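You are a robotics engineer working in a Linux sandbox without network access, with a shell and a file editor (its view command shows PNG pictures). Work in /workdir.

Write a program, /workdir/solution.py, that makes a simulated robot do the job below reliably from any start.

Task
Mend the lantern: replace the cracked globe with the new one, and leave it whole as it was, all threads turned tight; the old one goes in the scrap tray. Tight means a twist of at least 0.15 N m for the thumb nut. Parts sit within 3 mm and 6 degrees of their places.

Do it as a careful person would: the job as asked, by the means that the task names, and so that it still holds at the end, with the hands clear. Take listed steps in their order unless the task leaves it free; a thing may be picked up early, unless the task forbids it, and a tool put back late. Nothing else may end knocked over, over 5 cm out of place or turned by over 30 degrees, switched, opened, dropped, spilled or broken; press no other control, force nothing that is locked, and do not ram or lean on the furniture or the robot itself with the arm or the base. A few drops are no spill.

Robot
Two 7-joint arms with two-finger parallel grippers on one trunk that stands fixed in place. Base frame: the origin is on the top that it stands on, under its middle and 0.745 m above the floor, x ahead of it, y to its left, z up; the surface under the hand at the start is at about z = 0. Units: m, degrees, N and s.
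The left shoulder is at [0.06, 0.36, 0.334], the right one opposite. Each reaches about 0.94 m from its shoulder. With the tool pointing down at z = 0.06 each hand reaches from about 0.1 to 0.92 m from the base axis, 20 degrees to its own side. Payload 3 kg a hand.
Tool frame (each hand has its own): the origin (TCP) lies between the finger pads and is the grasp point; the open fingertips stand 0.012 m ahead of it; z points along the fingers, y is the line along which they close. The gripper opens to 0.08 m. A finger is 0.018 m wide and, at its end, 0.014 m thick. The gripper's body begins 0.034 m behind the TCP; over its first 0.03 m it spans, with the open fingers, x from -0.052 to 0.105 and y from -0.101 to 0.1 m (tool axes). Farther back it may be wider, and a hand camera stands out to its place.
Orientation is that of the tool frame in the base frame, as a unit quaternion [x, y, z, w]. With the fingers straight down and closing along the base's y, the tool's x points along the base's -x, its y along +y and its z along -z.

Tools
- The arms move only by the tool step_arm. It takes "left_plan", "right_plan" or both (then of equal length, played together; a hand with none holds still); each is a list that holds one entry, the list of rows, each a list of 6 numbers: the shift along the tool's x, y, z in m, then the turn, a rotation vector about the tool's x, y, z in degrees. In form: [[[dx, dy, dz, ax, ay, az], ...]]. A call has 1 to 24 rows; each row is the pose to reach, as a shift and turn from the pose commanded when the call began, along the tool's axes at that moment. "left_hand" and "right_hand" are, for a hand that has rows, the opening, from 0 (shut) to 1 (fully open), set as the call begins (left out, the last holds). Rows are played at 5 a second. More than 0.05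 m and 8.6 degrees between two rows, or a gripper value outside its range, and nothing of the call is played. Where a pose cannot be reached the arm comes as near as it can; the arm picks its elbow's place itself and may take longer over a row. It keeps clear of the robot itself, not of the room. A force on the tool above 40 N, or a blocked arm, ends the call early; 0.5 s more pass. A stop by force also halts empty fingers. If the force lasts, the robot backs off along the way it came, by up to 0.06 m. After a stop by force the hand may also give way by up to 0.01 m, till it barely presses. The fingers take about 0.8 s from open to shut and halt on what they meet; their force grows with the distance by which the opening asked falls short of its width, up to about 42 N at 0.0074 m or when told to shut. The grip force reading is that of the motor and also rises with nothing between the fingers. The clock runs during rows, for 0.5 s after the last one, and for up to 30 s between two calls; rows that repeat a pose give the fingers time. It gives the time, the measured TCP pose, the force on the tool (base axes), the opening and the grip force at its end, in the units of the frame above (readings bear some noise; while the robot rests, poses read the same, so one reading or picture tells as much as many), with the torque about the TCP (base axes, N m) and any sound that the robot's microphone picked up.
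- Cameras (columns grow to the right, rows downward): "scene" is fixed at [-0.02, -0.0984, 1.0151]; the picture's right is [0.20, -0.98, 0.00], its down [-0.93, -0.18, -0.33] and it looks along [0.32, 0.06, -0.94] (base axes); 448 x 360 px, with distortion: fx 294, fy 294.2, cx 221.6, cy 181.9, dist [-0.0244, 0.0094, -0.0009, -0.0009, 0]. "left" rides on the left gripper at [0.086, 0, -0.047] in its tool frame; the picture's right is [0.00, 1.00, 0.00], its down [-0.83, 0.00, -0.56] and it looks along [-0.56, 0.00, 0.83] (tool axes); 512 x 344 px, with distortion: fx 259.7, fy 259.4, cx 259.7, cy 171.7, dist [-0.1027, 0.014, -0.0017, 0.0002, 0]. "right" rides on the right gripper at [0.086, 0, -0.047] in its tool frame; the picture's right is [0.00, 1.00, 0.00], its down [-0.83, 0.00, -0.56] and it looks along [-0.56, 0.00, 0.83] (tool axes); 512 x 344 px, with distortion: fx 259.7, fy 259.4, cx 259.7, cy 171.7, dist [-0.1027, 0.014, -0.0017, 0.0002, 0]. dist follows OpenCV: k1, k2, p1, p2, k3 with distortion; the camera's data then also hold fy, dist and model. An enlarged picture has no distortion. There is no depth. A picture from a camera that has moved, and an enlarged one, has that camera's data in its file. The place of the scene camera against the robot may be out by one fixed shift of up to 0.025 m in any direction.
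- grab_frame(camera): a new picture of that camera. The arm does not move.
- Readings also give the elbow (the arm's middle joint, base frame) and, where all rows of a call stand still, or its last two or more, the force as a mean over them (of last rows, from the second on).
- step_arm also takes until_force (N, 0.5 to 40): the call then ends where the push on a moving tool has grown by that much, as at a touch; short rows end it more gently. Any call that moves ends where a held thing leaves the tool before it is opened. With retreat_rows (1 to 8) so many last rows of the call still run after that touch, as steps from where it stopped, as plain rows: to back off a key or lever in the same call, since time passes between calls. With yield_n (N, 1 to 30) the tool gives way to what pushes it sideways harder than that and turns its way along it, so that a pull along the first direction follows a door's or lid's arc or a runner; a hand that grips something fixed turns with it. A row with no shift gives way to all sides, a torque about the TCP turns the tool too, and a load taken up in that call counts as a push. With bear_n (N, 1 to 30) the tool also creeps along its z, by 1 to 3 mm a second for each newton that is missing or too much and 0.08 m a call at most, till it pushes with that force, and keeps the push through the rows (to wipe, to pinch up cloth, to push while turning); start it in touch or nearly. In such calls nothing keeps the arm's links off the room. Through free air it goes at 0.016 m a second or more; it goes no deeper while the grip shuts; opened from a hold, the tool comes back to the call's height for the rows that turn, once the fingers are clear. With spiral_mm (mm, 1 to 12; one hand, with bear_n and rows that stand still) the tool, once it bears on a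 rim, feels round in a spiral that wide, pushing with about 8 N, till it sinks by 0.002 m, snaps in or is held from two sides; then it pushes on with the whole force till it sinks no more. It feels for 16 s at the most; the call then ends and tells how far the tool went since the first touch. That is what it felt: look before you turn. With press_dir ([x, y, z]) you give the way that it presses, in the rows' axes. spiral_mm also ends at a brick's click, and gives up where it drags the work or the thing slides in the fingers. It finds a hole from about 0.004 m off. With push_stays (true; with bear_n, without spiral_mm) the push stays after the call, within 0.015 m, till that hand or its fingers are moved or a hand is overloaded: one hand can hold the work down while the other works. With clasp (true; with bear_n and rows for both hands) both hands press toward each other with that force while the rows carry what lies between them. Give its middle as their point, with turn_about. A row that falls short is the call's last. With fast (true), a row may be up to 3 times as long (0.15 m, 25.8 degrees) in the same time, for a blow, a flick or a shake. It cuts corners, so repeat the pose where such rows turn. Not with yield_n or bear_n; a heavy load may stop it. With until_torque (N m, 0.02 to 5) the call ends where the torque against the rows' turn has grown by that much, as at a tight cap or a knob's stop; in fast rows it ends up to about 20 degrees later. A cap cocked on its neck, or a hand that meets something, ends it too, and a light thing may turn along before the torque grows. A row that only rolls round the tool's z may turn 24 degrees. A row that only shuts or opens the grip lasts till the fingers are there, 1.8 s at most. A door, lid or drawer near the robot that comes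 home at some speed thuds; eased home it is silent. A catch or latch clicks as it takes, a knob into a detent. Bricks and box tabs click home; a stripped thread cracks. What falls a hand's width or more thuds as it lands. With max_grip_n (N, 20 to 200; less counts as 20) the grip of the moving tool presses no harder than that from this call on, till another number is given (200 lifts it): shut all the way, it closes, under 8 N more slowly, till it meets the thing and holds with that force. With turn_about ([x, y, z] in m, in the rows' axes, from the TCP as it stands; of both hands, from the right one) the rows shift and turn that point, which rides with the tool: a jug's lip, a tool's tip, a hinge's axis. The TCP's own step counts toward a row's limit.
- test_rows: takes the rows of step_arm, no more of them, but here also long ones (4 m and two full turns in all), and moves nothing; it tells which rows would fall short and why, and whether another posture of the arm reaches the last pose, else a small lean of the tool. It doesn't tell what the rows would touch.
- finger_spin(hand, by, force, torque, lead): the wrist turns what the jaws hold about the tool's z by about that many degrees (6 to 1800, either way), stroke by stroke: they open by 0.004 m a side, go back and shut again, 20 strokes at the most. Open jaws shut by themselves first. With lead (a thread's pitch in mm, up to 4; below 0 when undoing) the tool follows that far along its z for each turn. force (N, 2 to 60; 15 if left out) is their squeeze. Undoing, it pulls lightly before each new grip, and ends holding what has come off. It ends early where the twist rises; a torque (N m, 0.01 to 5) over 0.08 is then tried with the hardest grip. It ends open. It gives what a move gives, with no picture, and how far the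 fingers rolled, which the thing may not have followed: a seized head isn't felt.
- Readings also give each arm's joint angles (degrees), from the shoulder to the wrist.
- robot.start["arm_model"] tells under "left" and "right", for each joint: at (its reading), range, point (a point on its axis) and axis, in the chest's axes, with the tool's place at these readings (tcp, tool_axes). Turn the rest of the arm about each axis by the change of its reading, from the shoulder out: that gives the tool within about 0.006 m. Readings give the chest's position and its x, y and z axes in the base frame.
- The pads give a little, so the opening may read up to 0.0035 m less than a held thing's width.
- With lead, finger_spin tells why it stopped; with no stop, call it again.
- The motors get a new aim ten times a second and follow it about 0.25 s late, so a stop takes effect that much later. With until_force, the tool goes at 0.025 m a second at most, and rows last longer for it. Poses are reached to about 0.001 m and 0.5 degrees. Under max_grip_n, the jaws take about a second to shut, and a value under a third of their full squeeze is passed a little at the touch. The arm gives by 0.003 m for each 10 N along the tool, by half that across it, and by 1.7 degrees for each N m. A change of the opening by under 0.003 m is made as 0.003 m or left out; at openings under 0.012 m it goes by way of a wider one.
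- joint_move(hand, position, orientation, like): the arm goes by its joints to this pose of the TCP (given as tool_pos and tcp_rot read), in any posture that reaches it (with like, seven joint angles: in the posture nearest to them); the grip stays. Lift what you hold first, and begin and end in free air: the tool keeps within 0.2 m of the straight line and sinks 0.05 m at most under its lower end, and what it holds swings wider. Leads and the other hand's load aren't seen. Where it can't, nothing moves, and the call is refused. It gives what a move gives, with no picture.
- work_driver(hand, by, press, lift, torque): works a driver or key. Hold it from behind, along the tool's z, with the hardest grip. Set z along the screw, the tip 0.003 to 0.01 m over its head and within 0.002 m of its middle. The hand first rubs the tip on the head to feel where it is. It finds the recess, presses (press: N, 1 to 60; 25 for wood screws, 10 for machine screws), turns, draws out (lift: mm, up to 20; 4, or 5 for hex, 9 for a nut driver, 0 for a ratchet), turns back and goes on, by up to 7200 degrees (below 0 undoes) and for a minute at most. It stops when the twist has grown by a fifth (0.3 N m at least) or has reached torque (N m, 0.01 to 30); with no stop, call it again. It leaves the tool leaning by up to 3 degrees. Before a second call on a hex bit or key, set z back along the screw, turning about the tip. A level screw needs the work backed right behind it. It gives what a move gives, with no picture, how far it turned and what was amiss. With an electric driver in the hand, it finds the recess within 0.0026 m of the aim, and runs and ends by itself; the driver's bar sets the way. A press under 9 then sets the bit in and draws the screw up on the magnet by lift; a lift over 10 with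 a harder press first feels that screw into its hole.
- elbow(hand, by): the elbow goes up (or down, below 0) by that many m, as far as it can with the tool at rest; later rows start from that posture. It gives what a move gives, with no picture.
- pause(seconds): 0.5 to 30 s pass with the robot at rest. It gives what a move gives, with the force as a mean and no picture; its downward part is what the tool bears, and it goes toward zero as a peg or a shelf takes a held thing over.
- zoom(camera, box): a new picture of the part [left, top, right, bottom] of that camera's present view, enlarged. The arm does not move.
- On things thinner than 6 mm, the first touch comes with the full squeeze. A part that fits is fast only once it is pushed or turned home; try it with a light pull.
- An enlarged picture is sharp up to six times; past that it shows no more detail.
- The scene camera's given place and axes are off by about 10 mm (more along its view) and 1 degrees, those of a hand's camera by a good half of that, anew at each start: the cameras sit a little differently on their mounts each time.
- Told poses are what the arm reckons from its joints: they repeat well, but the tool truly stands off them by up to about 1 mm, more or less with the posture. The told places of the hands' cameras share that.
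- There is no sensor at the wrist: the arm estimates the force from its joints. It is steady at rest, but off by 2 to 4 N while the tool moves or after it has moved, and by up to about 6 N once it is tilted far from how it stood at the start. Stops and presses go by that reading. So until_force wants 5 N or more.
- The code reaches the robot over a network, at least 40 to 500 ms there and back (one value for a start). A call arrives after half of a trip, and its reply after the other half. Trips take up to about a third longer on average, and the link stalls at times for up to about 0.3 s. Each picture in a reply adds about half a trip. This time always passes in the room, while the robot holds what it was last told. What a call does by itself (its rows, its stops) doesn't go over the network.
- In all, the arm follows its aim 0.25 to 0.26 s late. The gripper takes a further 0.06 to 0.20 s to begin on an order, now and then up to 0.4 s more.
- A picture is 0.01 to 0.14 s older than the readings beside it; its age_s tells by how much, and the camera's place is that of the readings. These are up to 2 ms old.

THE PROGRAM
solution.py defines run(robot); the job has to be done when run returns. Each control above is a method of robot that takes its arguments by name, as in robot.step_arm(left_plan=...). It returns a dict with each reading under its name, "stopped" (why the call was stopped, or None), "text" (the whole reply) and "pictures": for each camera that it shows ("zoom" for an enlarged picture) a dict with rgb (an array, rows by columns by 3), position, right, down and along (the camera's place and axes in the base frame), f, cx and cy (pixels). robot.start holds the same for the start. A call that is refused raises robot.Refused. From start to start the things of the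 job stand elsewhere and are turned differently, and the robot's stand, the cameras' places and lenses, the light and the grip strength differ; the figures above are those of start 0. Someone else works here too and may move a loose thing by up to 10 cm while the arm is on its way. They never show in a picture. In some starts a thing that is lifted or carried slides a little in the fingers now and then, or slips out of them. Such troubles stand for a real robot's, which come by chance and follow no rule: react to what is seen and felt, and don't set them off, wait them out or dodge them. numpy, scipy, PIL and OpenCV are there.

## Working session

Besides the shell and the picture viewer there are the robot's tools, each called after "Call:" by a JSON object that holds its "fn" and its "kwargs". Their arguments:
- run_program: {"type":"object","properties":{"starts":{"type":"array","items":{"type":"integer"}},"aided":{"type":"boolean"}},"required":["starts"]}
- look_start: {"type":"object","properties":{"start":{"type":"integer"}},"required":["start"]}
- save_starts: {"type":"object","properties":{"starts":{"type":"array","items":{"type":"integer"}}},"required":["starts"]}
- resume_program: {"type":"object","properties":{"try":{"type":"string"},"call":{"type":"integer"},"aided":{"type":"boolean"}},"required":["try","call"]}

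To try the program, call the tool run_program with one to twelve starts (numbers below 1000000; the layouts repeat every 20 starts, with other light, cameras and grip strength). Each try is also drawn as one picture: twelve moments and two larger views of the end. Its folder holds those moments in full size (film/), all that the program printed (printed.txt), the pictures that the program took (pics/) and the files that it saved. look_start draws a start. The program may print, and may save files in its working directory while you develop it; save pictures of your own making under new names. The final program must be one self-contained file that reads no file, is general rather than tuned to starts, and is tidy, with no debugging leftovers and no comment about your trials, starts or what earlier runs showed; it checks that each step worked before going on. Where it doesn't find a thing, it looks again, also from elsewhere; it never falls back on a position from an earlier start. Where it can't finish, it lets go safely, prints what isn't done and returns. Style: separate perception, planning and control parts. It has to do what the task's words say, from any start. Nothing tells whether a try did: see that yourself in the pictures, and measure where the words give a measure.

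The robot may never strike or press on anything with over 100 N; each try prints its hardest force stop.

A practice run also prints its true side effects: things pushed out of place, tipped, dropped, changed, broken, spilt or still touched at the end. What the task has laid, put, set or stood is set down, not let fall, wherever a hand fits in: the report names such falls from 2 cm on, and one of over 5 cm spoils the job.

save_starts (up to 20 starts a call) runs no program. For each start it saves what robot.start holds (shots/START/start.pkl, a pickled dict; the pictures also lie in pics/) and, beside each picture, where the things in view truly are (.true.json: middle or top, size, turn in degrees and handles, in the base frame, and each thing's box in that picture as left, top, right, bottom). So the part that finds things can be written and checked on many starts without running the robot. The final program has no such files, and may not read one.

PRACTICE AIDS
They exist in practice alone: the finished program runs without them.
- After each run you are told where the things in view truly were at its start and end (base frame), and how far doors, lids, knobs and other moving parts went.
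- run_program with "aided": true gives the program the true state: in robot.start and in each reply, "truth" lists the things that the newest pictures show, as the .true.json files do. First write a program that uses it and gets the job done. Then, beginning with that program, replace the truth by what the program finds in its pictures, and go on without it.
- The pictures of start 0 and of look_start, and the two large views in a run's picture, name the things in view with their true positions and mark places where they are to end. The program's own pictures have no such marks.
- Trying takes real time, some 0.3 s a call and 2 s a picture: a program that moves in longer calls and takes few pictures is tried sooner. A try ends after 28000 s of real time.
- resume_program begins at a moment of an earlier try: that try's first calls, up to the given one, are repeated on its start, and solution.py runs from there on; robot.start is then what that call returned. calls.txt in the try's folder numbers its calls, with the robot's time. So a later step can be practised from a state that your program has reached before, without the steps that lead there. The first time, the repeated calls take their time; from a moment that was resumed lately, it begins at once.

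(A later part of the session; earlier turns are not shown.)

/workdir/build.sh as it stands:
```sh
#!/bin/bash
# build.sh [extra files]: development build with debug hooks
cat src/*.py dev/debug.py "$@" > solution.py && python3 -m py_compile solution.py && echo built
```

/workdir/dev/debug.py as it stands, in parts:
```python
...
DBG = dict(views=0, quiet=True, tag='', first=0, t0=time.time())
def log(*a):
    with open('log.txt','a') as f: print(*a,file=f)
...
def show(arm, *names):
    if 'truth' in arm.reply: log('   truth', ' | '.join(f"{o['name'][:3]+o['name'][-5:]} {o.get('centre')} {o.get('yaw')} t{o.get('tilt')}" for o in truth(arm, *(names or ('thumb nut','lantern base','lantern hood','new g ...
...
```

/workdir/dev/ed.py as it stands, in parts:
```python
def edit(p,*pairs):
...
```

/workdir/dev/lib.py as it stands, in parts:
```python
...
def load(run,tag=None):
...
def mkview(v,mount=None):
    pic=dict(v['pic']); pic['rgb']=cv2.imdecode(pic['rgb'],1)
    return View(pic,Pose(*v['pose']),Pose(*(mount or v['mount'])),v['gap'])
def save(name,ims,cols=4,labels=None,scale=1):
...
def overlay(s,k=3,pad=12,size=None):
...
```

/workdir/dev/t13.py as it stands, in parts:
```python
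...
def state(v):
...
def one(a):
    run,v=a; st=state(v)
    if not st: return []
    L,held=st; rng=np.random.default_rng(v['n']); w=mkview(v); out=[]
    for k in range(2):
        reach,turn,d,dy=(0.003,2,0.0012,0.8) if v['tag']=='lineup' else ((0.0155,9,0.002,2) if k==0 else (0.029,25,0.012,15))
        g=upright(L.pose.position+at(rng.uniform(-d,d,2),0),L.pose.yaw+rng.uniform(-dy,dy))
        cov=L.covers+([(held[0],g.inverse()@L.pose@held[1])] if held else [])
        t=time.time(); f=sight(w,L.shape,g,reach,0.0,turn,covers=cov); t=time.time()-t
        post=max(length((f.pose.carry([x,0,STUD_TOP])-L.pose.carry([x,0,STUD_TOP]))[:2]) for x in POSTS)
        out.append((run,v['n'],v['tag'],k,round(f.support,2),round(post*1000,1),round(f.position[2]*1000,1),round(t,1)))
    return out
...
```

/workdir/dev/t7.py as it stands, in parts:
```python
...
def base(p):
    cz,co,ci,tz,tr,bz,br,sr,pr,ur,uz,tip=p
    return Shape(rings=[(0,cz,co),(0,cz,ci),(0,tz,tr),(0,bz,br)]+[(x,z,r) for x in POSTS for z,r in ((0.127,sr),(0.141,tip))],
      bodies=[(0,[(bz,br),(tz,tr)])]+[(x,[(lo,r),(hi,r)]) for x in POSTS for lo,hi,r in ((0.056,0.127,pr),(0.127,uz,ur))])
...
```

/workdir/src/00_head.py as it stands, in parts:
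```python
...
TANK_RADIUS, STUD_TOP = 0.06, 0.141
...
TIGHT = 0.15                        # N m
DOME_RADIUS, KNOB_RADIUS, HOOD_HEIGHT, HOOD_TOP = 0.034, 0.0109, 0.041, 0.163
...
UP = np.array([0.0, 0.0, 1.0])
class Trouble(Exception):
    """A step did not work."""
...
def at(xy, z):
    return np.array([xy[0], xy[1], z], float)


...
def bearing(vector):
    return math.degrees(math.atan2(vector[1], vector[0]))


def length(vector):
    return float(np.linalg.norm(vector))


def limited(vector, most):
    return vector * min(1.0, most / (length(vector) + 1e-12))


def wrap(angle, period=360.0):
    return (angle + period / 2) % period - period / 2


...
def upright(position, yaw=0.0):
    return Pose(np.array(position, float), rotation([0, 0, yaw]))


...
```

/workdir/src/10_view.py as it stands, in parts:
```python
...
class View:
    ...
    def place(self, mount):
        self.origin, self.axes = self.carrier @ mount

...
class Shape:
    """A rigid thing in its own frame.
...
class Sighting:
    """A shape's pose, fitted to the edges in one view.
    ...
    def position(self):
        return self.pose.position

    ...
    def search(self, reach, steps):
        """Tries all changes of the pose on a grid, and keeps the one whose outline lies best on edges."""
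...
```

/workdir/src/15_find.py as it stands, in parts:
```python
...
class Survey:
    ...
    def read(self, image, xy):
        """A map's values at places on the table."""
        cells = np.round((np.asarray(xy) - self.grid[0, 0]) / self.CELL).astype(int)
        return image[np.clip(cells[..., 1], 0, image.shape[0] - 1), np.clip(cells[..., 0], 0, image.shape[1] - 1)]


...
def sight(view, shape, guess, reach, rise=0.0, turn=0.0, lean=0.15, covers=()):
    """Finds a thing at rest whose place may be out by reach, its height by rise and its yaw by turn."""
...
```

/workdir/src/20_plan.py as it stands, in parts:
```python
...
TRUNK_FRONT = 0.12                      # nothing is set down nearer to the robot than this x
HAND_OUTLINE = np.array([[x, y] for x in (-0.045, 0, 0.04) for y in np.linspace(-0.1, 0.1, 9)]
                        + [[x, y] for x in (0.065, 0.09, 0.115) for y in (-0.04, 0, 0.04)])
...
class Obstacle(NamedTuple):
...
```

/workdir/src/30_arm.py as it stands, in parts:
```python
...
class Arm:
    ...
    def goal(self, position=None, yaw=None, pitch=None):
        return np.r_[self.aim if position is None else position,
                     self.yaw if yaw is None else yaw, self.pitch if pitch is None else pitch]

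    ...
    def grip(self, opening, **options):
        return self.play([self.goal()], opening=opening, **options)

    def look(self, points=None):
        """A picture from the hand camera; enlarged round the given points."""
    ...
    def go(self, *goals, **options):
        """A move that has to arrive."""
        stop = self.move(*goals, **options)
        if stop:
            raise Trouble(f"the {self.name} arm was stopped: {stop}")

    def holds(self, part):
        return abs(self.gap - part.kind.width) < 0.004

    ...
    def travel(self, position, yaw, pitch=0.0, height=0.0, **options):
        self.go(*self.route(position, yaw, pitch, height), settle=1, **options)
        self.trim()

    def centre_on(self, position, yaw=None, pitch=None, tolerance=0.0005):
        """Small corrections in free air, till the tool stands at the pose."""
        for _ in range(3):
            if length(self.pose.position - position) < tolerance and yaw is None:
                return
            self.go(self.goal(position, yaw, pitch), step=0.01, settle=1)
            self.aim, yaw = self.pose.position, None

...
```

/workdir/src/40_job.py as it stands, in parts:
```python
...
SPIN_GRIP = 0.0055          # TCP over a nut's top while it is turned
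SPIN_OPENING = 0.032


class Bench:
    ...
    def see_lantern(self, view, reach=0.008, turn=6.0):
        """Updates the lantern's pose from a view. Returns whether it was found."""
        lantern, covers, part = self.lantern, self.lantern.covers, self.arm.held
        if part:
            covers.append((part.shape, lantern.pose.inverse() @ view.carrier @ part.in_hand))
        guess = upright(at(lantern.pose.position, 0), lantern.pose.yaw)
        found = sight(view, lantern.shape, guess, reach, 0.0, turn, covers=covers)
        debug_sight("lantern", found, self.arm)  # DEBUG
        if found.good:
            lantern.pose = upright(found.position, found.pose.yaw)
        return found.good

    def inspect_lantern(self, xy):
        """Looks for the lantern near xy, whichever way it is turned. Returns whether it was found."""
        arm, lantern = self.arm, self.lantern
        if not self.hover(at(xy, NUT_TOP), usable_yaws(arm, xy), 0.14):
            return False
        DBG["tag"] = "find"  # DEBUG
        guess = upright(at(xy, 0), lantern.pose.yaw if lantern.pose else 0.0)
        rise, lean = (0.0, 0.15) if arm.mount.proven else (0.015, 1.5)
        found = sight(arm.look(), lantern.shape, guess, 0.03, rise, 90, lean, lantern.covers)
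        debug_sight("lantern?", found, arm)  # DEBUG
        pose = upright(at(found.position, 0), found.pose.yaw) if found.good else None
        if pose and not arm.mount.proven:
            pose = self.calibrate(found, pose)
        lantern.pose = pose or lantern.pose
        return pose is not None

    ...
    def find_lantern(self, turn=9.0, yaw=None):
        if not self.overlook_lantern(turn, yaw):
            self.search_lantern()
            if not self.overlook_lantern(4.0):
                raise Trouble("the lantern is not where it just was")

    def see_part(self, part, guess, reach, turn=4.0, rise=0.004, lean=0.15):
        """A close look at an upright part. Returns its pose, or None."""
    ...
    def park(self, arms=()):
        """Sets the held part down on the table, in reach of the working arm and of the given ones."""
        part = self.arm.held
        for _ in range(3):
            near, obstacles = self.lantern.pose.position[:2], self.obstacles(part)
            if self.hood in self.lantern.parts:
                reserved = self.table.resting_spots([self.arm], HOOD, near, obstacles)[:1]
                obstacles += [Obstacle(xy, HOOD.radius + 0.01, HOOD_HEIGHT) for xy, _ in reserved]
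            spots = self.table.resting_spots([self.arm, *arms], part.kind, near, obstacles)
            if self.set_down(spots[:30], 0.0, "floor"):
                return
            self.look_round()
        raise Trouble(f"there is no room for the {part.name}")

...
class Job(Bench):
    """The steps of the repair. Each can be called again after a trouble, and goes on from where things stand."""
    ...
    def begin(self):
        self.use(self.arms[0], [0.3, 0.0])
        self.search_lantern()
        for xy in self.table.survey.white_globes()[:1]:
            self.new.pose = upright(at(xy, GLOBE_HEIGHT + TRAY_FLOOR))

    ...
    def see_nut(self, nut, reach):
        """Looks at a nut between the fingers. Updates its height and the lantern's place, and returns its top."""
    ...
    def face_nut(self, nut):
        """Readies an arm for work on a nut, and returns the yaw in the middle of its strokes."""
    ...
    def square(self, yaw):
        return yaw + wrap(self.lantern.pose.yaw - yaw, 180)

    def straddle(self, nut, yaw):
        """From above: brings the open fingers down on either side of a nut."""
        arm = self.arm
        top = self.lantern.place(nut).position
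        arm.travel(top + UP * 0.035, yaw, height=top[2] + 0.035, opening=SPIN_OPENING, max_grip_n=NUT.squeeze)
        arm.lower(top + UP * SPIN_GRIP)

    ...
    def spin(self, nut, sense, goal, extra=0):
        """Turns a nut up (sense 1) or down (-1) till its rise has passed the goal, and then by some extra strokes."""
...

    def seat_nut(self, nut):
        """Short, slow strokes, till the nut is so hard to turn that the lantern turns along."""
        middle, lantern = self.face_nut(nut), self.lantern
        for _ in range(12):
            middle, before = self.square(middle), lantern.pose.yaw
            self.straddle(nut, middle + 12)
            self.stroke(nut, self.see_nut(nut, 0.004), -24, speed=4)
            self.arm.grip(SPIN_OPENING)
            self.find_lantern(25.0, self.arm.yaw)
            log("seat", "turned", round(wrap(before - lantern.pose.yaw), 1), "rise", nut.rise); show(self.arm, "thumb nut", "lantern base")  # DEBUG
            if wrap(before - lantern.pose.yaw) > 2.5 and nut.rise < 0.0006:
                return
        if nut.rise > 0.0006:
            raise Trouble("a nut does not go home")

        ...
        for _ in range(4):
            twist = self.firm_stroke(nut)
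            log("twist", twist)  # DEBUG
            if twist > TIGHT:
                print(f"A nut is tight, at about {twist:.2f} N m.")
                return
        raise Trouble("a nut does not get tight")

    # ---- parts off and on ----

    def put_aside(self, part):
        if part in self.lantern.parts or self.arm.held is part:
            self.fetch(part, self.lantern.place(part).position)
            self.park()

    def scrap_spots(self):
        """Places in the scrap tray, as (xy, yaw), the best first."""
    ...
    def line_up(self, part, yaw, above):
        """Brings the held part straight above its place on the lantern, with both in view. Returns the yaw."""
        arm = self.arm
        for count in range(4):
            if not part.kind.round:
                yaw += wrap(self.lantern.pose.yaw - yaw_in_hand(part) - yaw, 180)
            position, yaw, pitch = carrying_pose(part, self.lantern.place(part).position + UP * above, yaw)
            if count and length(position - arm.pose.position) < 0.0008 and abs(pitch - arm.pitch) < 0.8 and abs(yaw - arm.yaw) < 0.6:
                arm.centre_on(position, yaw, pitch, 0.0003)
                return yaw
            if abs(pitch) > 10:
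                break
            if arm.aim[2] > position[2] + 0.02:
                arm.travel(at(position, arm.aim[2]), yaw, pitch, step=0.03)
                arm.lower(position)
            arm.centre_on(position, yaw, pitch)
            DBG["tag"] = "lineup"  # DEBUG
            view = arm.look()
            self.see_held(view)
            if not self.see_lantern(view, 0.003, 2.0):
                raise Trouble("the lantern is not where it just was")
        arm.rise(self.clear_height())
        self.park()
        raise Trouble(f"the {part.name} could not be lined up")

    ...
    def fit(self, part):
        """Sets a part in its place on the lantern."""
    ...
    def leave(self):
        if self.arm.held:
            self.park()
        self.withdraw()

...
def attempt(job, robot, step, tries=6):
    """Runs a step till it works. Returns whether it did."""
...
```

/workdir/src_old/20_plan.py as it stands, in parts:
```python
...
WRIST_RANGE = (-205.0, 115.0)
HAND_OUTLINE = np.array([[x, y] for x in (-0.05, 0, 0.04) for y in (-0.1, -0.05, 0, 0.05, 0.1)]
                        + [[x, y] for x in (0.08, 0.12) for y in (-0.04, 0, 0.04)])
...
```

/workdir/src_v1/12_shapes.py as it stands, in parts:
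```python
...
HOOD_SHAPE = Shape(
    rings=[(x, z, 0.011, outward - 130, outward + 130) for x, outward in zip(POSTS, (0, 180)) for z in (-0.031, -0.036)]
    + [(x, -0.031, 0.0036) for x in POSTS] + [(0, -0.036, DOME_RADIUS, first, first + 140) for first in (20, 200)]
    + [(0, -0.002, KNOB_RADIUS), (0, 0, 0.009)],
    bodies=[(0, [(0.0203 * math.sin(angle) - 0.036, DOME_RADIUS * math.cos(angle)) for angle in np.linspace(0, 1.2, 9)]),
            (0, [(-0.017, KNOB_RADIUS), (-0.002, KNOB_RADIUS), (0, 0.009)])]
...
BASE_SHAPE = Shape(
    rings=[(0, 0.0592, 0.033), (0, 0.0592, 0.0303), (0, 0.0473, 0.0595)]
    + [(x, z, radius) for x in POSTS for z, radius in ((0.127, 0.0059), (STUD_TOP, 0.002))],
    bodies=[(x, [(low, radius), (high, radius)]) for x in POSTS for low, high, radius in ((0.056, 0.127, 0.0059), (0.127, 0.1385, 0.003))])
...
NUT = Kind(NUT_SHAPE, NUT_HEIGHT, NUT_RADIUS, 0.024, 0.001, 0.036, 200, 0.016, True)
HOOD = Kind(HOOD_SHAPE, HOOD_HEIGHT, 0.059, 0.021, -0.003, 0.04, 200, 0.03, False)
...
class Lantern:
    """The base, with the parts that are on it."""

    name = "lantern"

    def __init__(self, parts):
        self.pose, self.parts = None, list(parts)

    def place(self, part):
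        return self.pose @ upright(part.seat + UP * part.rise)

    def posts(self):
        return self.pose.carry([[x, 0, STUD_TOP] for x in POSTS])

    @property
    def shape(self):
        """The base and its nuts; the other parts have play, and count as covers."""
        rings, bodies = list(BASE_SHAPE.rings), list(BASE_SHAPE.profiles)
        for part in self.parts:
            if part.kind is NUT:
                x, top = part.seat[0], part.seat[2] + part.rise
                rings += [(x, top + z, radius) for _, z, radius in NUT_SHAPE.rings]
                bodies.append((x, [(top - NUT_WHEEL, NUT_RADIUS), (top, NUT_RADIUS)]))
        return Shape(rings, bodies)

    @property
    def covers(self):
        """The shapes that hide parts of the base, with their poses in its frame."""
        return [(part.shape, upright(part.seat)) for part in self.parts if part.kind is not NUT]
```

```bash
cd /workdir; for s in 124 123 127 121 118; do echo == $s; python3 - <<E
import re
for l in open('runs/022_start$s/log.txt'):
    if l.startswith('STEP'): step=l.split()[1]; flag=1; continue
    m=re.search(r'lan base \[(.*?)\] (\S+) t(\d+)',l)
    if m and flag: print(f'S{step}:{float(m[2]):.0f}',end=' '); flag=0
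    if l.startswith('seat') and abs(float(l.split()[2]))>1.2: print('seat',l.split()[2],end=' ')
    if l.startswith('twist'): print('tw%.2f'%float(l.split()[1]),end=' ')
print()
E
done; grep -v '^nut\|  stroke\|#' runs/022_start118/log.txt | awk 'BEGIN{p=0} /STEP 9/{p=1} /STEP 10/{p=0} p' | tail -62 | sed 's/truth lan base//; s/thub nut//g' | cut -c1-130 | paste - - | cut -c1-220
```

```text
== 124
S1:-55 S2:-54 S3:-51 S4:-51 S5:-51 S6:-51 S7:-51 S8:-51 S9:-53 seat 6.3 tw0.24 S10:-59 seat 22.1 tw0.21 S11:-94 
== 123
S1:-170 S2:-167 S3:-166 S4:-166 S5:-166 S6:-166 S7:-166 S8:-168 S9:-169 tw0.19 S10:-172 seat 16.0 tw0.27 S11:172 
== 127
S1:-127 S2:-127 S3:-122 S4:-122 S5:-122 S6:-122 S7:-122 S8:-126 S9:-126 seat 3.3 tw0.22 S10:-129 seat 22.6 tw0.21 S11:-152 
== 121
S1:-111 S2:-103 S3:-104 S4:-104 S5:-104 S6:-104 S7:-104 S8:-105 S9:-107 seat 16.5 tw0.36 S10:-129 seat 18.1 tw0.25 S11:-148 
== 118
S1:-123 S2:-122 S3:-119 S4:-119 S5:-119 S6:-119 S7:-119 S8:-121 S9:-124 seat 21.3 tw0.15 S10:-163 seat 20.4 tw0.32 S11:168 
STEP 9 tighten the second nut 1105.9 real 1503	    [0.309, 0.044, 0.071] -124.0 t0 | newglobe [0.31, 0.044, 0.09] -9.0 t0 | lan hood [0.31, 0.044, 0.143] -124.0 t0 |  [0.336, 0.
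seat turned 0.9 rise 0.0003222735733606657	    [0.308, 0.044, 0.071] -125.0 t0 |  [0.336, 0.083, 0.14] -156.0 t0 |  [0.281, 0.005, 0.139] -162.0 t0
seat turned 0.2 rise 0.0003033977445870039	    [0.308, 0.044, 0.071] -125.0 t0 |  [0.336, 0.083, 0.14] -156.0 t0 |  [0.28, 0.005, 0.139] 174.0 t0
seat turned 0.0 rise 0.00019652211463929285	    [0.308, 0.044, 0.071] -125.0 t0 |  [0.336, 0.083, 0.14] -156.0 t0 |  [0.28, 0.005, 0.139] 149.0 t0
seat turned 0.0 rise 0.000159574176768486	    [0.308, 0.044, 0.071] -125.0 t0 |  [0.336, 0.083, 0.14] -156.0 t0 |  [0.28, 0.005, 0.139] 124.0 t0
seat turned 0.5 rise 7.132732684543626e-05	    [0.308, 0.044, 0.071] -126.0 t0 |  [0.336, 0.083, 0.14] -157.0 t0 |  [0.28, 0.005, 0.139] 100.0 t0
seat turned 0.3 rise 1.4840939124897924e-06	    [0.308, 0.044, 0.071] -126.0 t0 |  [0.336, 0.083, 0.14] -157.0 t0 |  [0.279, 0.005, 0.139] 87.0 t0
seat turned 21.3 rise 0.0	    [0.326, 0.039, 0.071] -147.0 t0 |  [0.366, 0.065, 0.14] -179.0 t0 |  [0.285, 0.013, 0.139] 64.0 t0
      firm -0.05 [1.3 3.5 8.8] [0.287  0.0152 0.1514]	    [0.327, 0.039, 0.071] -150.0 t0 |  [0.369, 0.063, 0.14] 179.0 t0 |  [0.286, 0.014, 0.139] 62.0 t0
      firm -0.05 [0.8 6.3 9.1] [0.2866 0.0148 0.1513]	    [0.329, 0.037, 0.071] -152.0 t1 |  [0.371, 0.058, 0.141] 177.0 t1 |  [0.286, 0.014, 0.139] 59.0 t1
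      firm 0.03 [0.6 5.7 7.8] [0.2868 0.015  0.1513]	    [0.331, 0.035, 0.072] -155.0 t1 |  [0.373, 0.054, 0.142] 174.0 t1 |  [0.286, 0.014, 0.139] 55.0 t1
      firm -0.04 [0.8 6.  8.1] [0.287  0.0155 0.1511]	    [0.333, 0.034, 0.072] -158.0 t2 |  [0.375, 0.05, 0.142] 171.0 t2 |  [0.286, 0.015, 0.139] 53.0 t2
      firm 0.1 [0.7 4.8 5.5] [0.2863 0.0152 0.151 ]	    [0.334, 0.032, 0.073] -161.0 t3 |  [0.376, 0.046, 0.144] 168.0 t3 |  [0.285, 0.015, 0.139] 50.0 t3
      firm 0.02 [1.7 5.8 4.7] [0.2868 0.0156 0.151 ]	    [0.336, 0.03, 0.073] -164.0 t3 |  [0.378, 0.041, 0.144] 165.0 t3 |  [0.286, 0.015, 0.139] 47.0 t3
firm [-0.05, -0.05, 0.03, -0.04, 0.1, 0.02] [-0.15, 0.05, -0.13, -0.27]	twist 0.155
```

```bash
cd /workdir; python3 - <<'E'
from dev.ed import edit
s=open('src/40_job.py').read()
a=s.index('    def seat_nut(self, nut):'); b=s.index('    # ---- parts off and on ----')
s=s[:a]+'''    def hood_bearing(self, pivot):
        """While a nut is gripped: the bearing of the hood from it, which tells whether the lantern turns along."""
        pose = self.see_part(self.hood, self.lantern.place(self.hood), 0.008, 8.0, 0.001, 0.7)
        return pose and bearing(pose.position - pivot)

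    def twist_step(self):
        self.arm.go(self.arm.goal(yaw=self.arm.yaw - TWIST_STEP), turn=TWIST_STEP)
        return self.arm.twist

    def firm_stroke(self, nut, middle):
        """Turns a nut down step by step, bearing on it so that the lantern stands firm, till the lantern turns along.

        Returns whether it did, and the twist at each step.
        """
        arm, top = self.arm, self.lantern.place(nut).position
        arm.travel(top + UP * 0.035, middle + 30 + 4 * TWIST_STEP, height=top[2] + 0.035)
        idle = np.mean([self.twist_step() for _ in range(4)])
        self.straddle(nut, middle + 30)
        top = self.see_nut(nut, 0.004)
        arm.centre_on(top + UP * SPIN_GRIP)
        arm.grip(0.0)
        if not arm.holds(nut):
            raise Trouble("the fingers do not turn the nut")
        inward = limited(at(arm.shoulder - top[:2], 0), 0.0006) + limited(at(self.lantern.pose.position - top, 0), 0.0004)
        arm.go(arm.goal(arm.aim + inward - UP * 0.003), step=0.002)
        first, twists, along = self.hood_bearing(top), [], False
        while first is not None and not along and arm.yaw > middle - 29:
            twists.append(self.twist_step() - idle)
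            now = self.hood_bearing(top)
            along = now is None or wrap(first - now) > 3
            log("      firm", round(twists[-1], 2), "turned", now and round(wrap(first - now), 1), "lag", round(wrap(bearing(arm.pose.axes[:, 1]) - 90 - arm.yaw), 2), arm.force, arm.pose.position, arm.gap); show(arm, "thumb nut", "lantern base")  # DEBUG
        held = arm.twist, bearing(arm.pose.axes[:, 1])  # DEBUG
        arm.grip(SPIN_OPENING)
        log("release", round(held[0] - arm.twist, 2), "spring", round(wrap(held[1] - bearing(arm.pose.axes[:, 1])) / 1.7, 2), "idle", round(idle, 2))  # DEBUG
        return along, twists

    def tighten(self, nut):
        middle = self.face_nut(nut)
        for _ in range(7):
            along, twists = self.firm_stroke(nut, self.square(middle))
            self.find_lantern(15.0, self.arm.yaw)
            twist = np.mean(twists[-2:] if along else twists[-6:])
            log("twist", along, twist, nut.rise); show(self.arm, "thumb nut", "lantern base")  # DEBUG
            if nut.rise < 0.0005 and (along or twist > TIGHT + 0.1):
                print(f"A nut is tight, at about {twist:.2f} N m.")
                return
        raise Trouble("a nut does not get tight")

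'''+s[b:]
open('src/40_job.py','w').write(s)
edit('src/40_job.py',("SPIN_OPENING = 0.032\n","SPIN_OPENING = 0.032\nTWIST_STEP = 6.0            # between two looks while a nut is tightened\n"),
("""            if count and length(position - arm.pose.position) < 0.0008 and abs(pitch - arm.pitch) < 0.8 and abs(yaw - arm.yaw) < 0.6:
""","""            if count and length(position - arm.pose.position) < 0.002 and abs(pitch - arm.pitch) < 1.2 and abs(yaw - arm.yaw) < 1.2:
"""),
("""            near, obstacles = self.lantern.pose.position[:2], self.obstacles(part)
""","""            near = self.lantern.pose.position[:2]
            obstacles = self.obstacles(part) + [Obstacle(near, TANK_RADIUS + 0.02, HOOD_TOP)]   # it may walk a little
"""))
edit('src/20_plan.py',("for x in (-0.045, 0, 0.04)","for x in (-0.05, 0, 0.04)"))
E
cat > dev/e10.py <<'E'

def run(robot):
    job = Job(robot); job.begin(); show(job.arm)
    arm=job.arm
    if DBG.get('steps',1):
        for axis in (0,2):
            out=[]; base=arm.aim.copy()
            for k in [0,0,3,6,9,12,9,6,3,0,-3,-6,0,6,0,6,0,10,0,10,0,20,0]:
                p=base.copy(); p[axis]+=k*1e-4; arm.go(arm.goal(p),settle=1); out.append(f"{k}:{(arm.pose.position-base)[axis]*1e4:.0f}")
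            log('steps',axis,' '.join(out))
    for nut in job.nuts:
        job.spin(nut,1,0.0004); log('loosened'); show(job.arm,"thumb nut", "lantern base")
    for nut in job.nuts[::-1]:
        log('TIGHTEN',job.arm.reply['clock']); attempt(job,robot,lambda: job.tighten(nut),2)
    job.leave()
E
./build.sh dev/e10.py
```

```text
built
```

Call:
{"fn": "run_program", "kwargs": {"starts": [118,124,121], "aided": true}}

```text
start 118: the program ran to its end; ended at 344 s after 350 calls; force stops 0; side effects: none; picture: runs/023_start118/film.png
truly, at the start (base frame, m): lantern base middle [0.313, 0.046, 0.071], turned -123.0 degrees; new globe middle [0.217, 0.238, 0.042], turned 54.0 degrees; lantern hood middle [0.313, 0.046, 0.143], turned -123.0 degrees; thumb nut middle [0.34, 0.086, 0.139], turned -123.0 degrees; thumb nut middle [0.287, 0.006, 0.139], turned -123.0 degrees; cracked globe middle [0.313, 0.046, 0.09], turned -123.0 degrees; scrap tray top [0.327, -0.233, 0.004], turned -54.0 degrees; leaflet middle [0.574, 0.077, 0.133], turned -90.0 degrees; scrap tray middle [0.327, -0.233, 0.015], turned -54.0 degrees; folded red shorts middle [0.846, 0.357, 0.024], turned 91.0 degrees; folded grey shorts middle [0.853, 0.371, 0.008], turned 89.0 degrees; parts tray middle [0.311, 0.274, 0.008], turned -87.0 degrees
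truly, at the end (base frame, m): lantern base middle [0.315, 0.048, 0.071], turned -140.0 degrees; new globe middle [0.217, 0.238, 0.042], turned 54.0 degrees; lantern hood middle [0.315, 0.049, 0.143], turned -140.0 degrees; thumb nut middle [0.351, 0.079, 0.139], turned -161.0 degrees; thumb nut middle [0.278, 0.017, 0.139], turned -160.0 degrees; cracked globe middle [0.315, 0.048, 0.09], turned -140.0 degrees; scrap tray top [0.327, -0.233, 0.004], turned -54.0 degrees; leaflet middle [0.574, 0.077, 0.133], turned -90.0 degrees; parts tray middle [0.311, 0.274, 0.008], turned -87.0 degrees
A nut is tight, at about 0.09 N m.
A nut is tight, at about 0.13 N m.

start 124: the program ran to its end; ended at 372 s after 386 calls; force stops 0; side effects: none; picture: runs/023_start124/film.png
truly, at the start (base frame, m): lantern base middle [0.206, -0.2, 0.071], turned -55.0 degrees; new globe middle [0.258, 0.1, 0.042], turned 72.0 degrees; lantern hood middle [0.206, -0.2, 0.143], turned -55.0 degrees; thumb nut middle [0.179, -0.161, 0.139], turned -55.0 degrees; thumb nut middle [0.233, -0.24, 0.139], turned -55.0 degrees; cracked globe middle [0.206, -0.2, 0.09], turned -55.0 degrees; scrap tray top [0.291, -0.405, 0.004], turned -105.0 degrees; leaflet middle [0.537, -0.245, 0.133], turned -83.0 degrees; scrap tray middle [0.291, -0.405, 0.015], turned -105.0 degrees; small tier middle [0.33, -0.67, 0.013], turned -93.0 degrees; blue pyjama shorts middle [0.846, -0.201, 0.034], its own corners (two of the hem, then the upper outer ends) [[0.892, -0.211, 0.001], [0.883, -0.082, 0.001], [0.779, -0.083, 0.006], [0.753, -0.231, 0.002]], the middle of its top edge [0.826, -0.125, 0.001], 18% lying open
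truly, at the end (base frame, m): lantern base middle [0.205, -0.203, 0.071], turned -72.0 degrees; lantern hood middle [0.205, -0.204, 0.143], turned -73.0 degrees; thumb nut middle [0.191, -0.158, 0.139], turned -92.0 degrees; thumb nut middle [0.22, -0.249, 0.139], turned -88.0 degrees; cracked globe middle [0.205, -0.203, 0.09], turned -72.0 degrees; scrap tray top [0.291, -0.405, 0.004], turned -105.0 degrees; small tier middle [0.33, -0.67, 0.013], turned -93.0 degrees; parts tray middle [0.243, 0.104, 0.008], turned -99.0 degrees
A nut is tight, at about 0.14 N m.
A nut is tight, at about 0.18 N m.

start 121: the program ran to its end; ended at 302 s after 289 calls; force stops 0; side effects: none; picture: runs/023_start121/film.png
truly, at the start (base frame, m): lantern base middle [0.145, 0.04, 0.071], turned -111.0 degrees; new globe middle [0.342, 0.221, 0.042], turned -135.0 degrees; lantern hood middle [0.145, 0.04, 0.143], turned -111.0 degrees; thumb nut middle [0.162, 0.085, 0.139], turned -111.0 degrees; thumb nut middle [0.127, -0.005, 0.139], turned -111.0 degrees; cracked globe middle [0.145, 0.04, 0.09], turned -111.0 degrees; scrap tray top [0.246, -0.189, 0.004], turned -63.0 degrees; leaflet middle [0.573, 0.054, 0.133], turned -89.0 degrees; parts tray middle [0.307, 0.268, 0.008], turned -86.0 degrees; blue pyjama shorts middle [0.846, -0.001, 0.034], its own corners (two of the hem, then the upper outer ends) [[0.892, -0.011, 0.001], [0.883, 0.118, 0.001], [0.779, 0.117, 0.006], [0.753, -0.031, 0.002]], the middle of its top edge [0.826, 0.075, 0.001], 18% lying open
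truly, at the end (base frame, m): lantern base middle [0.145, 0.041, 0.071], turned -113.0 degrees; new globe middle [0.342, 0.221, 0.042], turned -135.0 degrees; lantern hood middle [0.146, 0.041, 0.143], turned -113.0 degrees; thumb nut middle [0.164, 0.085, 0.139], turned -128.0 degrees; thumb nut middle [0.127, -0.003, 0.139], turned -15.0 degrees; cracked globe middle [0.146, 0.041, 0.09], turned -113.0 degrees; scrap tray top [0.246, -0.189, 0.004], turned -63.0 degrees; scrap tray middle [0.246, -0.189, 0.015], turned -63.0 degrees; leaflet middle [0.573, 0.054, 0.133], turned -89.0 degrees
A nut is tight, at about 0.07 N m.
A nut is tight, at about 0.28 N m.
```

```bash
cd /workdir; cat > dev/tw.py <<'E'
# tw.py RUN...: table of the tightening steps
import sys,re
W=lambda a:(a+180)%360-180
for run in sys.argv[1:]:
    print('==',run); L=open(f'runs/{run}/log.txt').read().split('\n'); sup=''; row=[]
    for i,l in enumerate(L):
        if l.startswith(('steps','TIGHTEN','TROUBLE')): print(l[:260])
        if ' hood sup' in l: sup=l.split('sup ')[1][:4]
        if l.startswith(('      firm','twist')) and 'truth' in L[i+1]:
            t=re.findall(r'\] (\S+) t(\d+)',L[i+1]); b=float(t[0][0]); rel=[int(W(float(x[0])-b)) for x in t[1:]]
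            w=l.split()
            if w[0]=='firm': row.append(f"{rel}t{t[0][1]} T{w[1]} y{w[3]} s{sup}")
            else: print('  ',' | '.join(row[-5:])); print('  ',L[[k for k in range(i) if L[k].startswith('release')][-1]],'|',l[:24],'lantern',b,rel,'n',len(row)); row=[]
E
python3 dev/tw.py 023_start118 023_start124 023_start121
```

```text
== 023_start118
steps 0 0:-1 0:-1 3:-1 6:9 9:9 12:9 9:9 6:9 3:0 0:1 -3:1 -6:1 0:1 6:11 0:-1 6:13 0:1 10:11 0:2 10:10 0:2 20:16 0:2
steps 2 0:6 0:6 3:6 6:6 9:6 12:15 9:15 6:6 3:6 0:6 -3:-6 -6:-5 0:6 6:5 0:5 6:5 0:5 10:14 0:6 10:14 0:3 20:20 0:3
TIGHTEN 122.9
   [-157, 98]t0 T-0.01 y0.1 s0.68 | [-157, 92]t0 T0.0 y0.1 s0.65 | [-157, 86]t0 T0.01 y0.1 s0.70 | [-157, 80]t0 T-0.05 y0.0 s0.66 | [-157, 74]t0 T-0.03 y0.1 s0.67
   release -0.01 spring 0.0 idle -0.08 | twist False -0.015 0.000 lantern -124.0 [-157, 74] n 10
   [-157, 39]t0 T0.13 y0.3 s0.67 | [-157, 33]t0 T0.19 y0.2 s0.66 | [-157, 27]t0 T0.22 y0.4 s0.71 | [-157, 21]t0 T0.22 y0.3 s0.65 | [-157, 15]t0 T0.23 y0.2 s0.66
   release 0.04 spring 0.0 idle -0.1 | twist False 0.1958333333 lantern -124.0 [-157, 15] n 10
   [-157, -8]t0 T0.44 y-0.0 s0.66 | [-157, -13]t0 T0.34 y0.2 s0.65 | [-157, -17]t0 T0.55 y0.2 s0.61 | [-157, -20]t0 T0.09 y2.5 s0.66 | [-157, -21]t1 T0.09 y7.7 s0.61
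   release 0.13 spring -0.06 idle -0.01 | twist True 0.09 0.000133 lantern -132.0 [-157, -21] n 8
TIGHTEN 215.9
   [166, -21]t0 T0.05 y0.1 s0.74 | [160, -21]t0 T0.17 y0.3 s0.73 | [153, -21]t0 T0.03 y0.3 s0.72 | [147, -21]t0 T0.0 y0.2 s0.71 | [141, -21]t0 T-0.02 y0.2 s0.73
   release -0.01 spring -0.07 idle 0.0 | twist False 0.0466666666 lantern -132.0 [141, -21] n 10
   [105, -20]t0 T0.04 y0.1 s0.74 | [99, -20]t0 T0.04 y-0.0 s0.75 | [93, -20]t0 T0.01 y0.1 s0.67 | [87, -20]t0 T0.08 y0.0 s0.73 | [81, -20]t0 T0.11 y-0.1 s0.71
   release 0.03 spring -0.0 idle -0.0 | twist False 0.0616666666 lantern -132.0 [81, -20] n 10
   [44, -20]t0 T0.07 y-0.1 s0.71 | [38, -20]t0 T0.12 y-0.0 s0.73 | [32, -20]t0 T0.02 y-0.1 s0.68 | [25, -20]t0 T0.04 y-0.2 s0.69 | [19, -20]t0 T-0.05 y-0.3 s0.69
   release 0.02 spring 0.13 idle -0.07 | twist False 0.0458333333 lantern -132.0 [19, -20] n 10
   [-5, -20]t0 T0.3 y-0.0 s0.72 | [-11, -20]t0 T0.5 y0.1 s0.69 | [-17, -20]t0 T0.54 y0.1 s0.72 | [-20, -20]t0 T0.31 y1.4 s0.71 | [-21, -20]t1 T-0.06 y6.9 s0.70
   release 0.13 spring -0.07 idle 0.01 | twist True 0.1275 0.0002 lantern -140.0 [-21, -20] n 8
== 023_start124
steps 0 0:0 0:0 3:0 6:12 9:12 12:12 9:12 6:12 3:12 0:3 -3:3 -6:3 0:3 6:10 0:1 6:9 0:0 10:7 0:1 10:9 0:0 20:24 0:7
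steps 2 0:-6 0:-6 3:-6 6:6 9:6 12:6 9:6 6:6 3:6 0:-6 -3:-6 -6:-6 0:-6 6:3 0:-8 6:4 0:3 10:3 0:3 10:3 0:3 20:20 0:2
TIGHTEN 117.1
   [166, 133]t0 T0.12 y-0.2 s0.69 | [160, 133]t0 T-0.01 y-0.5 s0.63 | [154, 133]t0 T0.03 y-0.4 s0.65 | [148, 133]t0 T0.06 y-0.3 s0.64 | [142, 133]t0 T0.1 y-0.4 s0.65
   release 0.01 spring -0.0 idle -0.1 | twist False 0.0699999999 lantern -55.0 [142, 133] n 10
   [106, 133]t0 T0.01 y-0.2 s0.69 | [99, 133]t0 T0.03 y-0.4 s0.67 | [93, 133]t0 T-0.04 y-0.1 s0.68 | [87, 133]t0 T-0.09 y-0.1 s0.66 | [81, 133]t0 T-0.05 y-0.0 s0.66
   release 0.01 spring 0.0 idle 0.02 | twist False -0.021666666 lantern -55.0 [81, 133] n 10
   [45, 133]t0 T0.05 y0.3 s0.65 | [39, 133]t0 T0.05 y0.3 s0.65 | [33, 133]t0 T0.04 y0.2 s0.65 | [26, 133]t0 T-0.03 y0.1 s0.63 | [21, 133]t0 T-0.03 y0.2 s0.67
   release 0.03 spring 0.0 idle -0.04 | twist False 0.0241666666 lantern -55.0 [21, 133] n 10
   [-15, 134]t0 T0.36 y0.1 s0.71 | [-18, 133]t0 T0.28 y0.1 s0.63 | [-19, 133]t0 T0.16 y1.8 s0.67 | [-19, 133]t0 T0.18 y1.9 s0.63 | [-19, 133]t0 T0.01 y2.0 s0.67
   release 0.09 spring 0.0 idle 0.02 | twist False 0.1883333333 lantern -57.0 [-19, 133] n 10
   [-20, 133]t0 T0.2 y0.7 s0.66 | [-20, 133]t0 T0.06 y0.8 s0.73 | [-20, 133]t0 T0.1 y0.8 s0.67 | [-20, 133]t0 T0.22 y0.0 s0.67 | [-20, 133]t1 T0.06 y7.0 s0.61
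   release 0.11 spring -0.09 idle 0.02 | twist True 0.14 0.000236 lantern -65.0 [-20, 133] n 8
TIGHTEN 272.6
   [-20, 98]t0 T0.07 y0.1 s0.63 | [-20, 92]t0 T0.02 y0.1 s0.60 | [-20, 86]t0 T-0.04 y0.1 s0.62 | [-20, 80]t0 T0.11 y-0.0 s0.65 | [-20, 74]t0 T0.07 y-0.1 s0.69
   release 0.0 spring -0.0 idle -0.06 | twist False 0.0275000000 lantern -65.0 [-20, 74] n 10
   [-20, 39]t0 T0.11 y0.2 s0.64 | [-20, 33]t0 T0.04 y0.1 s0.61 | [-20, 27]t0 T0.07 y0.0 s0.67 | [-20, 21]t0 T-0.07 y0.2 s0.65 | [-20, 15]t0 T0.08 y0.1 s0.67
   release 0.02 spring 0.0 idle -0.1 | twist False 0.0408333333 lantern -65.0 [-20, 15] n 10
   [-20, -2]t0 T0.28 y-0.2 s0.61 | [-20, -8]t0 T0.27 y-0.2 s0.63 | [-20, -12]t0 T0.26 y-0.0 s0.61 | [-20, -15]t0 T0.2 y1.0 s0.63 | [-20, -16]t0 T0.17 y5.9 s0.57
   release 0.24 spring -0.0 idle 0.02 | twist True 0.1825 0.0003 lantern -72.0 [-20, -16] n 7
== 023_start121
steps 0 0:0 0:0 3:0 6:0 9:12 12:12 9:12 6:12 3:1 0:1 -3:1 -6:-7 0:2 6:2 0:2 6:2 0:2 10:12 0:0 10:12 0:3 20:18 0:2
steps 2 0:-6 0:-6 3:5 6:4 9:4 12:15 9:15 6:4 3:5 0:4 -3:-5 -6:-5 0:-5 6:2 0:2 6:2 0:2 10:13 0:3 10:13 0:2 20:22 0:-4
TIGHTEN 143.4
   [-159, 122]t0 T0.04 y0.4 s0.71 | [-159, 116]t0 T0.13 y1.6 s0.75 | [-159, 110]t0 T-0.01 y-1.3 s0.72 | [-159, 104]t0 T0.06 y-0.3 s0.72 | [-159, 98]t0 T0.08 y5.6 s0.72
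   release -0.02 spring 0.0 idle -0.01 | twist True 0.0675 0.0002 lantern -111.0 [-159, 98] n 6
TIGHTEN 171.9
   [164, 98]t0 T-0.11 y0.1 s0.66 | [158, 98]t0 T0.03 y0.2 s0.68 | [152, 98]t0 T-0.05 y0.2 s0.65 | [146, 98]t0 T-0.12 y0.1 s0.69 | [140, 98]t0 T-0.1 y0.4 s0.72
   release -0.08 spring 0.0 idle 0.0 | twist False -0.068333333 lantern -112.0 [141, 98] n 10
   [104, 98]t0 T-0.06 y0.1 s0.64 | [98, 98]t0 T0.01 y0.4 s0.71 | [92, 98]t0 T-0.03 y0.3 s0.68 | [85, 98]t0 T0.04 y0.3 s0.67 | [79, 98]t0 T0.15 y0.3 s0.71
   release 0.02 spring -0.0 idle -0.02 | twist False 0.0266666666 lantern -112.0 [79, 98] n 10
   [42, 98]t0 T-0.09 y0.0 s0.65 | [36, 98]t0 T0.07 y-0.1 s0.69 | [30, 98]t0 T0.06 y0.2 s0.69 | [24, 98]t0 T0.03 y0.2 s0.68 | [18, 98]t0 T0.15 y0.0 s0.70
   release 0.01 spring 0.15 idle -0.07 | twist False 0.0450000000 lantern -112.0 [18, 98] n 10
   [-15, 98]t0 T0.45 y0.3 s0.62 | [-16, 98]t0 T0.35 y0.5 s0.67 | [-16, 98]t0 T0.19 y0.6 s0.66 | [-16, 98]t0 T0.13 y0.3 s0.68 | [-15, 98]t0 T0.17 y0.1 s0.71
   release 0.13 spring 0.34 idle -0.02 | twist False 0.28 0.00028 lantern -113.0 [-15, 98] n 10
```

```bash
cd /workdir; grep -A22 'TIGHTEN 143' runs/023_start121/log.txt | grep '#' | cut -c1-120; cat > dev/t15.py <<'E'
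from dev.lib import *
import re
ims=[];lab=[]
for run,pick in (('023_start121',(1,3,6)),('023_start124',(2,45,70)),('023_start118',(2,45))):
    vs={v['n']:v for v in load(run)}
    rows=re.findall(r'#(\d+) \[\d+\] hood sup (\S+) \[(.*?)\] yaw (\S+)',open(f'runs/{run}/log.txt').read())
    for k in pick:
        n,s,p,y=rows[k]; w=mkview(vs[int(n)]); f=Sighting(w,HOOD_SHAPE,upright(np.array(p.split(),float)/1000,float(y)),(.003,.003,.001,.7,.7,3)).fit()
        ims.append(overlay(f,size=(460,340),pad=200)); lab.append(f'{run[-3:]} {n} {s} {len(f.points)}')
save('my/a.png',ims,4,lab,1)
E
python3 -m dev.t15
```

```text
  #23 [146] lantern sup 0.83 [145.4  40.1   0.1] yaw 68.5 tilt 0.1 
  #25 [160] hood sup 0.66 [145.4  39.9 162.8] yaw 68.8 tilt 0.3 
  #26 [162] hood sup 0.67 [145.5  39.8 162.9] yaw 68.6 tilt 0.1 
  #27 [163] hood sup 0.71 [145.7  39.8 162.9] yaw 68.4 tilt 0.3 
  #28 [164] hood sup 0.75 [146.6  39.3 163. ] yaw 67.1 tilt 0.3 
  #29 [166] hood sup 0.72 [144.5  40.6 162.6] yaw 70.1 tilt 0.2 
  #30 [167] hood sup 0.72 [145.3  40.2 162.7] yaw 69.2 tilt 0.2 
  #31 [168] hood sup 0.72 [149.7  38.  162.8] yaw 63.3 tilt 0.1 
```

View /workdir/my/a.png

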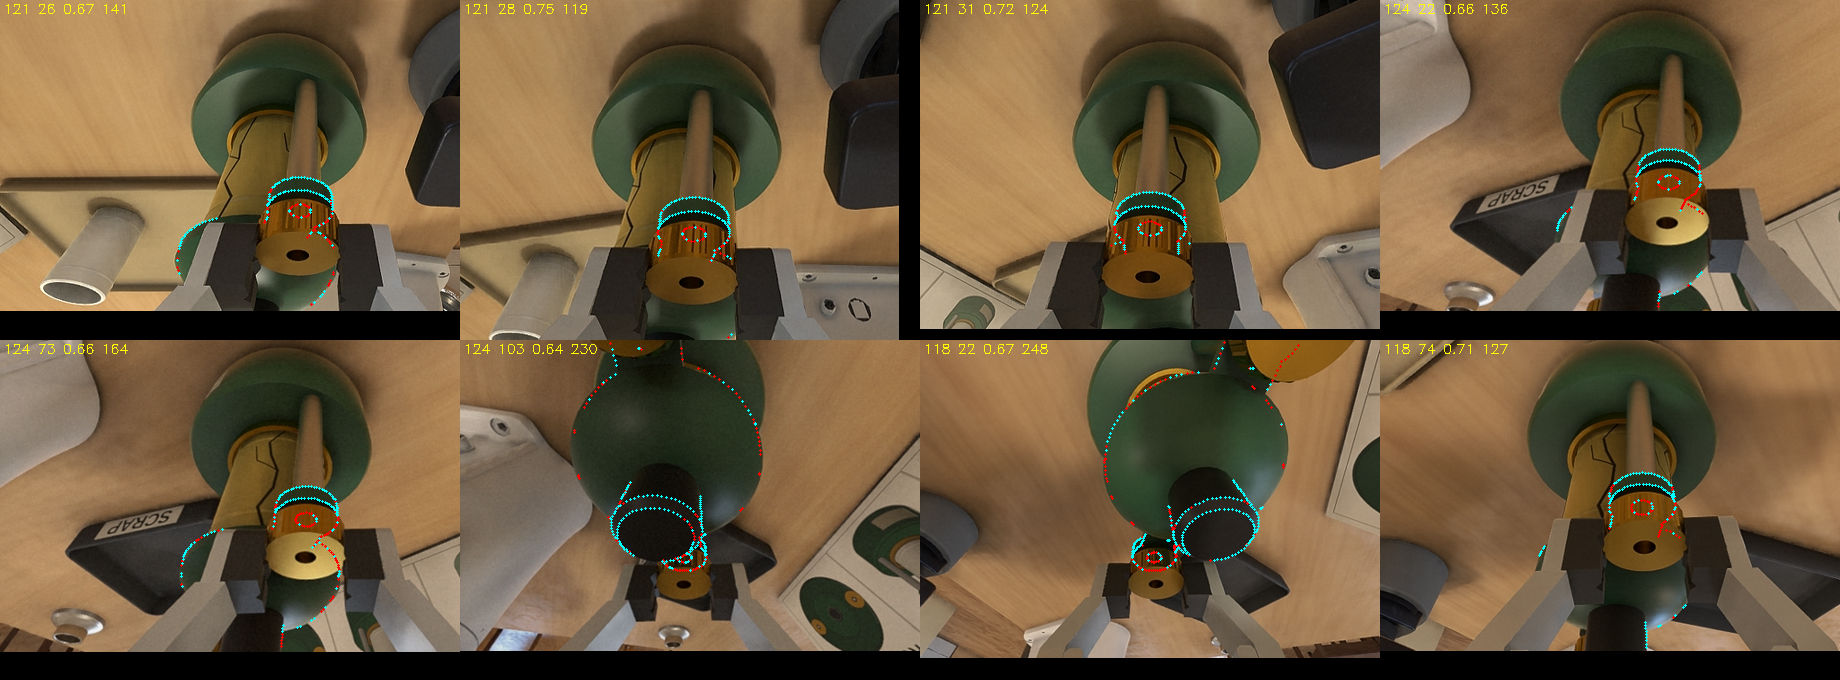

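```bash
cd /workdir; python3 - <<'E'
from dev.ed import edit
s=open('src/12_shapes.py').read()
a=s.index('    @property\n    def shape(self):')
s=s[:a]+'''    def model(self, kinds=(NUT,)):
        """The base as one shape with the parts of some kinds; and the other parts, which have play, as covers."""
        rings, bodies, covers = list(BASE_SHAPE.rings), list(BASE_SHAPE.profiles), []
        for part in self.parts:
            x, _, top = part.seat + UP * part.rise
            if part.kind in kinds:
                rings += [(x + aside, top + z, *rest) for aside, z, *rest in part.shape.rings]
                bodies += [(x + aside, [(top + z, radius) for z, radius in profile]) for aside, profile in part.shape.profiles]
            else:
                covers.append((part.shape, upright(part.seat)))
        return Shape(rings, bodies), covers
'''
open('src/12_shapes.py','w').write(s)
edit('src/40_job.py',
("""        lantern, covers, part = self.lantern, self.lantern.covers, self.arm.held
""","""        lantern, part = self.lantern, self.arm.held
        shape, covers = lantern.model()
"""),
("sight(view, lantern.shape, guess, reach, 0.0, turn, covers=covers)","sight(view, shape, guess, reach, 0.0, turn, covers=covers)"),
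("""        found = sight(arm.look(), lantern.shape, guess, 0.03, rise, 90, lean, lantern.covers)
""","""        shape, covers = lantern.model()
        found = sight(arm.look(), shape, guess, 0.03, rise, 90, lean, covers)
"""))
edit('dev/t13.py',("cov=L.covers+(","shp,cov=L.model(); cov=cov+("),("sight(w,L.shape,","sight(w,shp,"))
E
grep -n "\.covers\|lantern.shape\|def posts\|\.posts" src/*.py
cat > dev/t16.py <<'E'
from dev.t13 import *
def one(a):
    run,v,g=a; L,held=state(dict(v,gap=0.08)); w=mkview(v); shp,cov=L.model((NUT,HOOD))
    t=time.time(); f=sight(w,shp,g,0.008,0,8,0.7,cov)
    return run[-3:],v['n'],round(f.support,2),round(wrap(f.pose.yaw-L.pose.yaw,180),1),round(f.pose.tilt,1),round(time.time()-t,1)
jobs=[]
for r in ('023_start121','023_start124','023_start118'):
    for v in load(r):
        if v['tag']=='nut': g=state(dict(v,gap=0.08))[0].pose
        if v['tag']=='part': jobs.append((r,v,g))
with Pool(2) as p: R=p.map(one,jobs)
X=np.array([r[2:] for r in R]); print(len(X),np.percentile(X[:,0],[0,5,50]),np.percentile(X[:,1],[0,5,50,95,100]),X[:,3].mean())
print([r for r in R if r[2]<0.58 or abs(r[3])>1.3])
E
python3 -m dev.t16
```

```text
src/10_view.py:152:        self.view, self.shape, self.pose, self.frame, self.covers = view, shape, pose, frame, covers
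src/10_view.py:168:        for shape, place in self.covers:
src/12_shapes.py:68:    def posts(self):
src/40_job.py:110:                found = sight(view, sighting.shape, guess, 0.015, 0.005, 3, 1.0, sighting.covers)
207 [0.5  0.63 0.71] [-1.2 -0.7  0.   0.8  1. ] 0.44637681159420295
[('121', 50, 0.56, -0.1, 0.6, 0.5), ('118', 54, 0.5, -0.0, 0.2, 0.4)]
```

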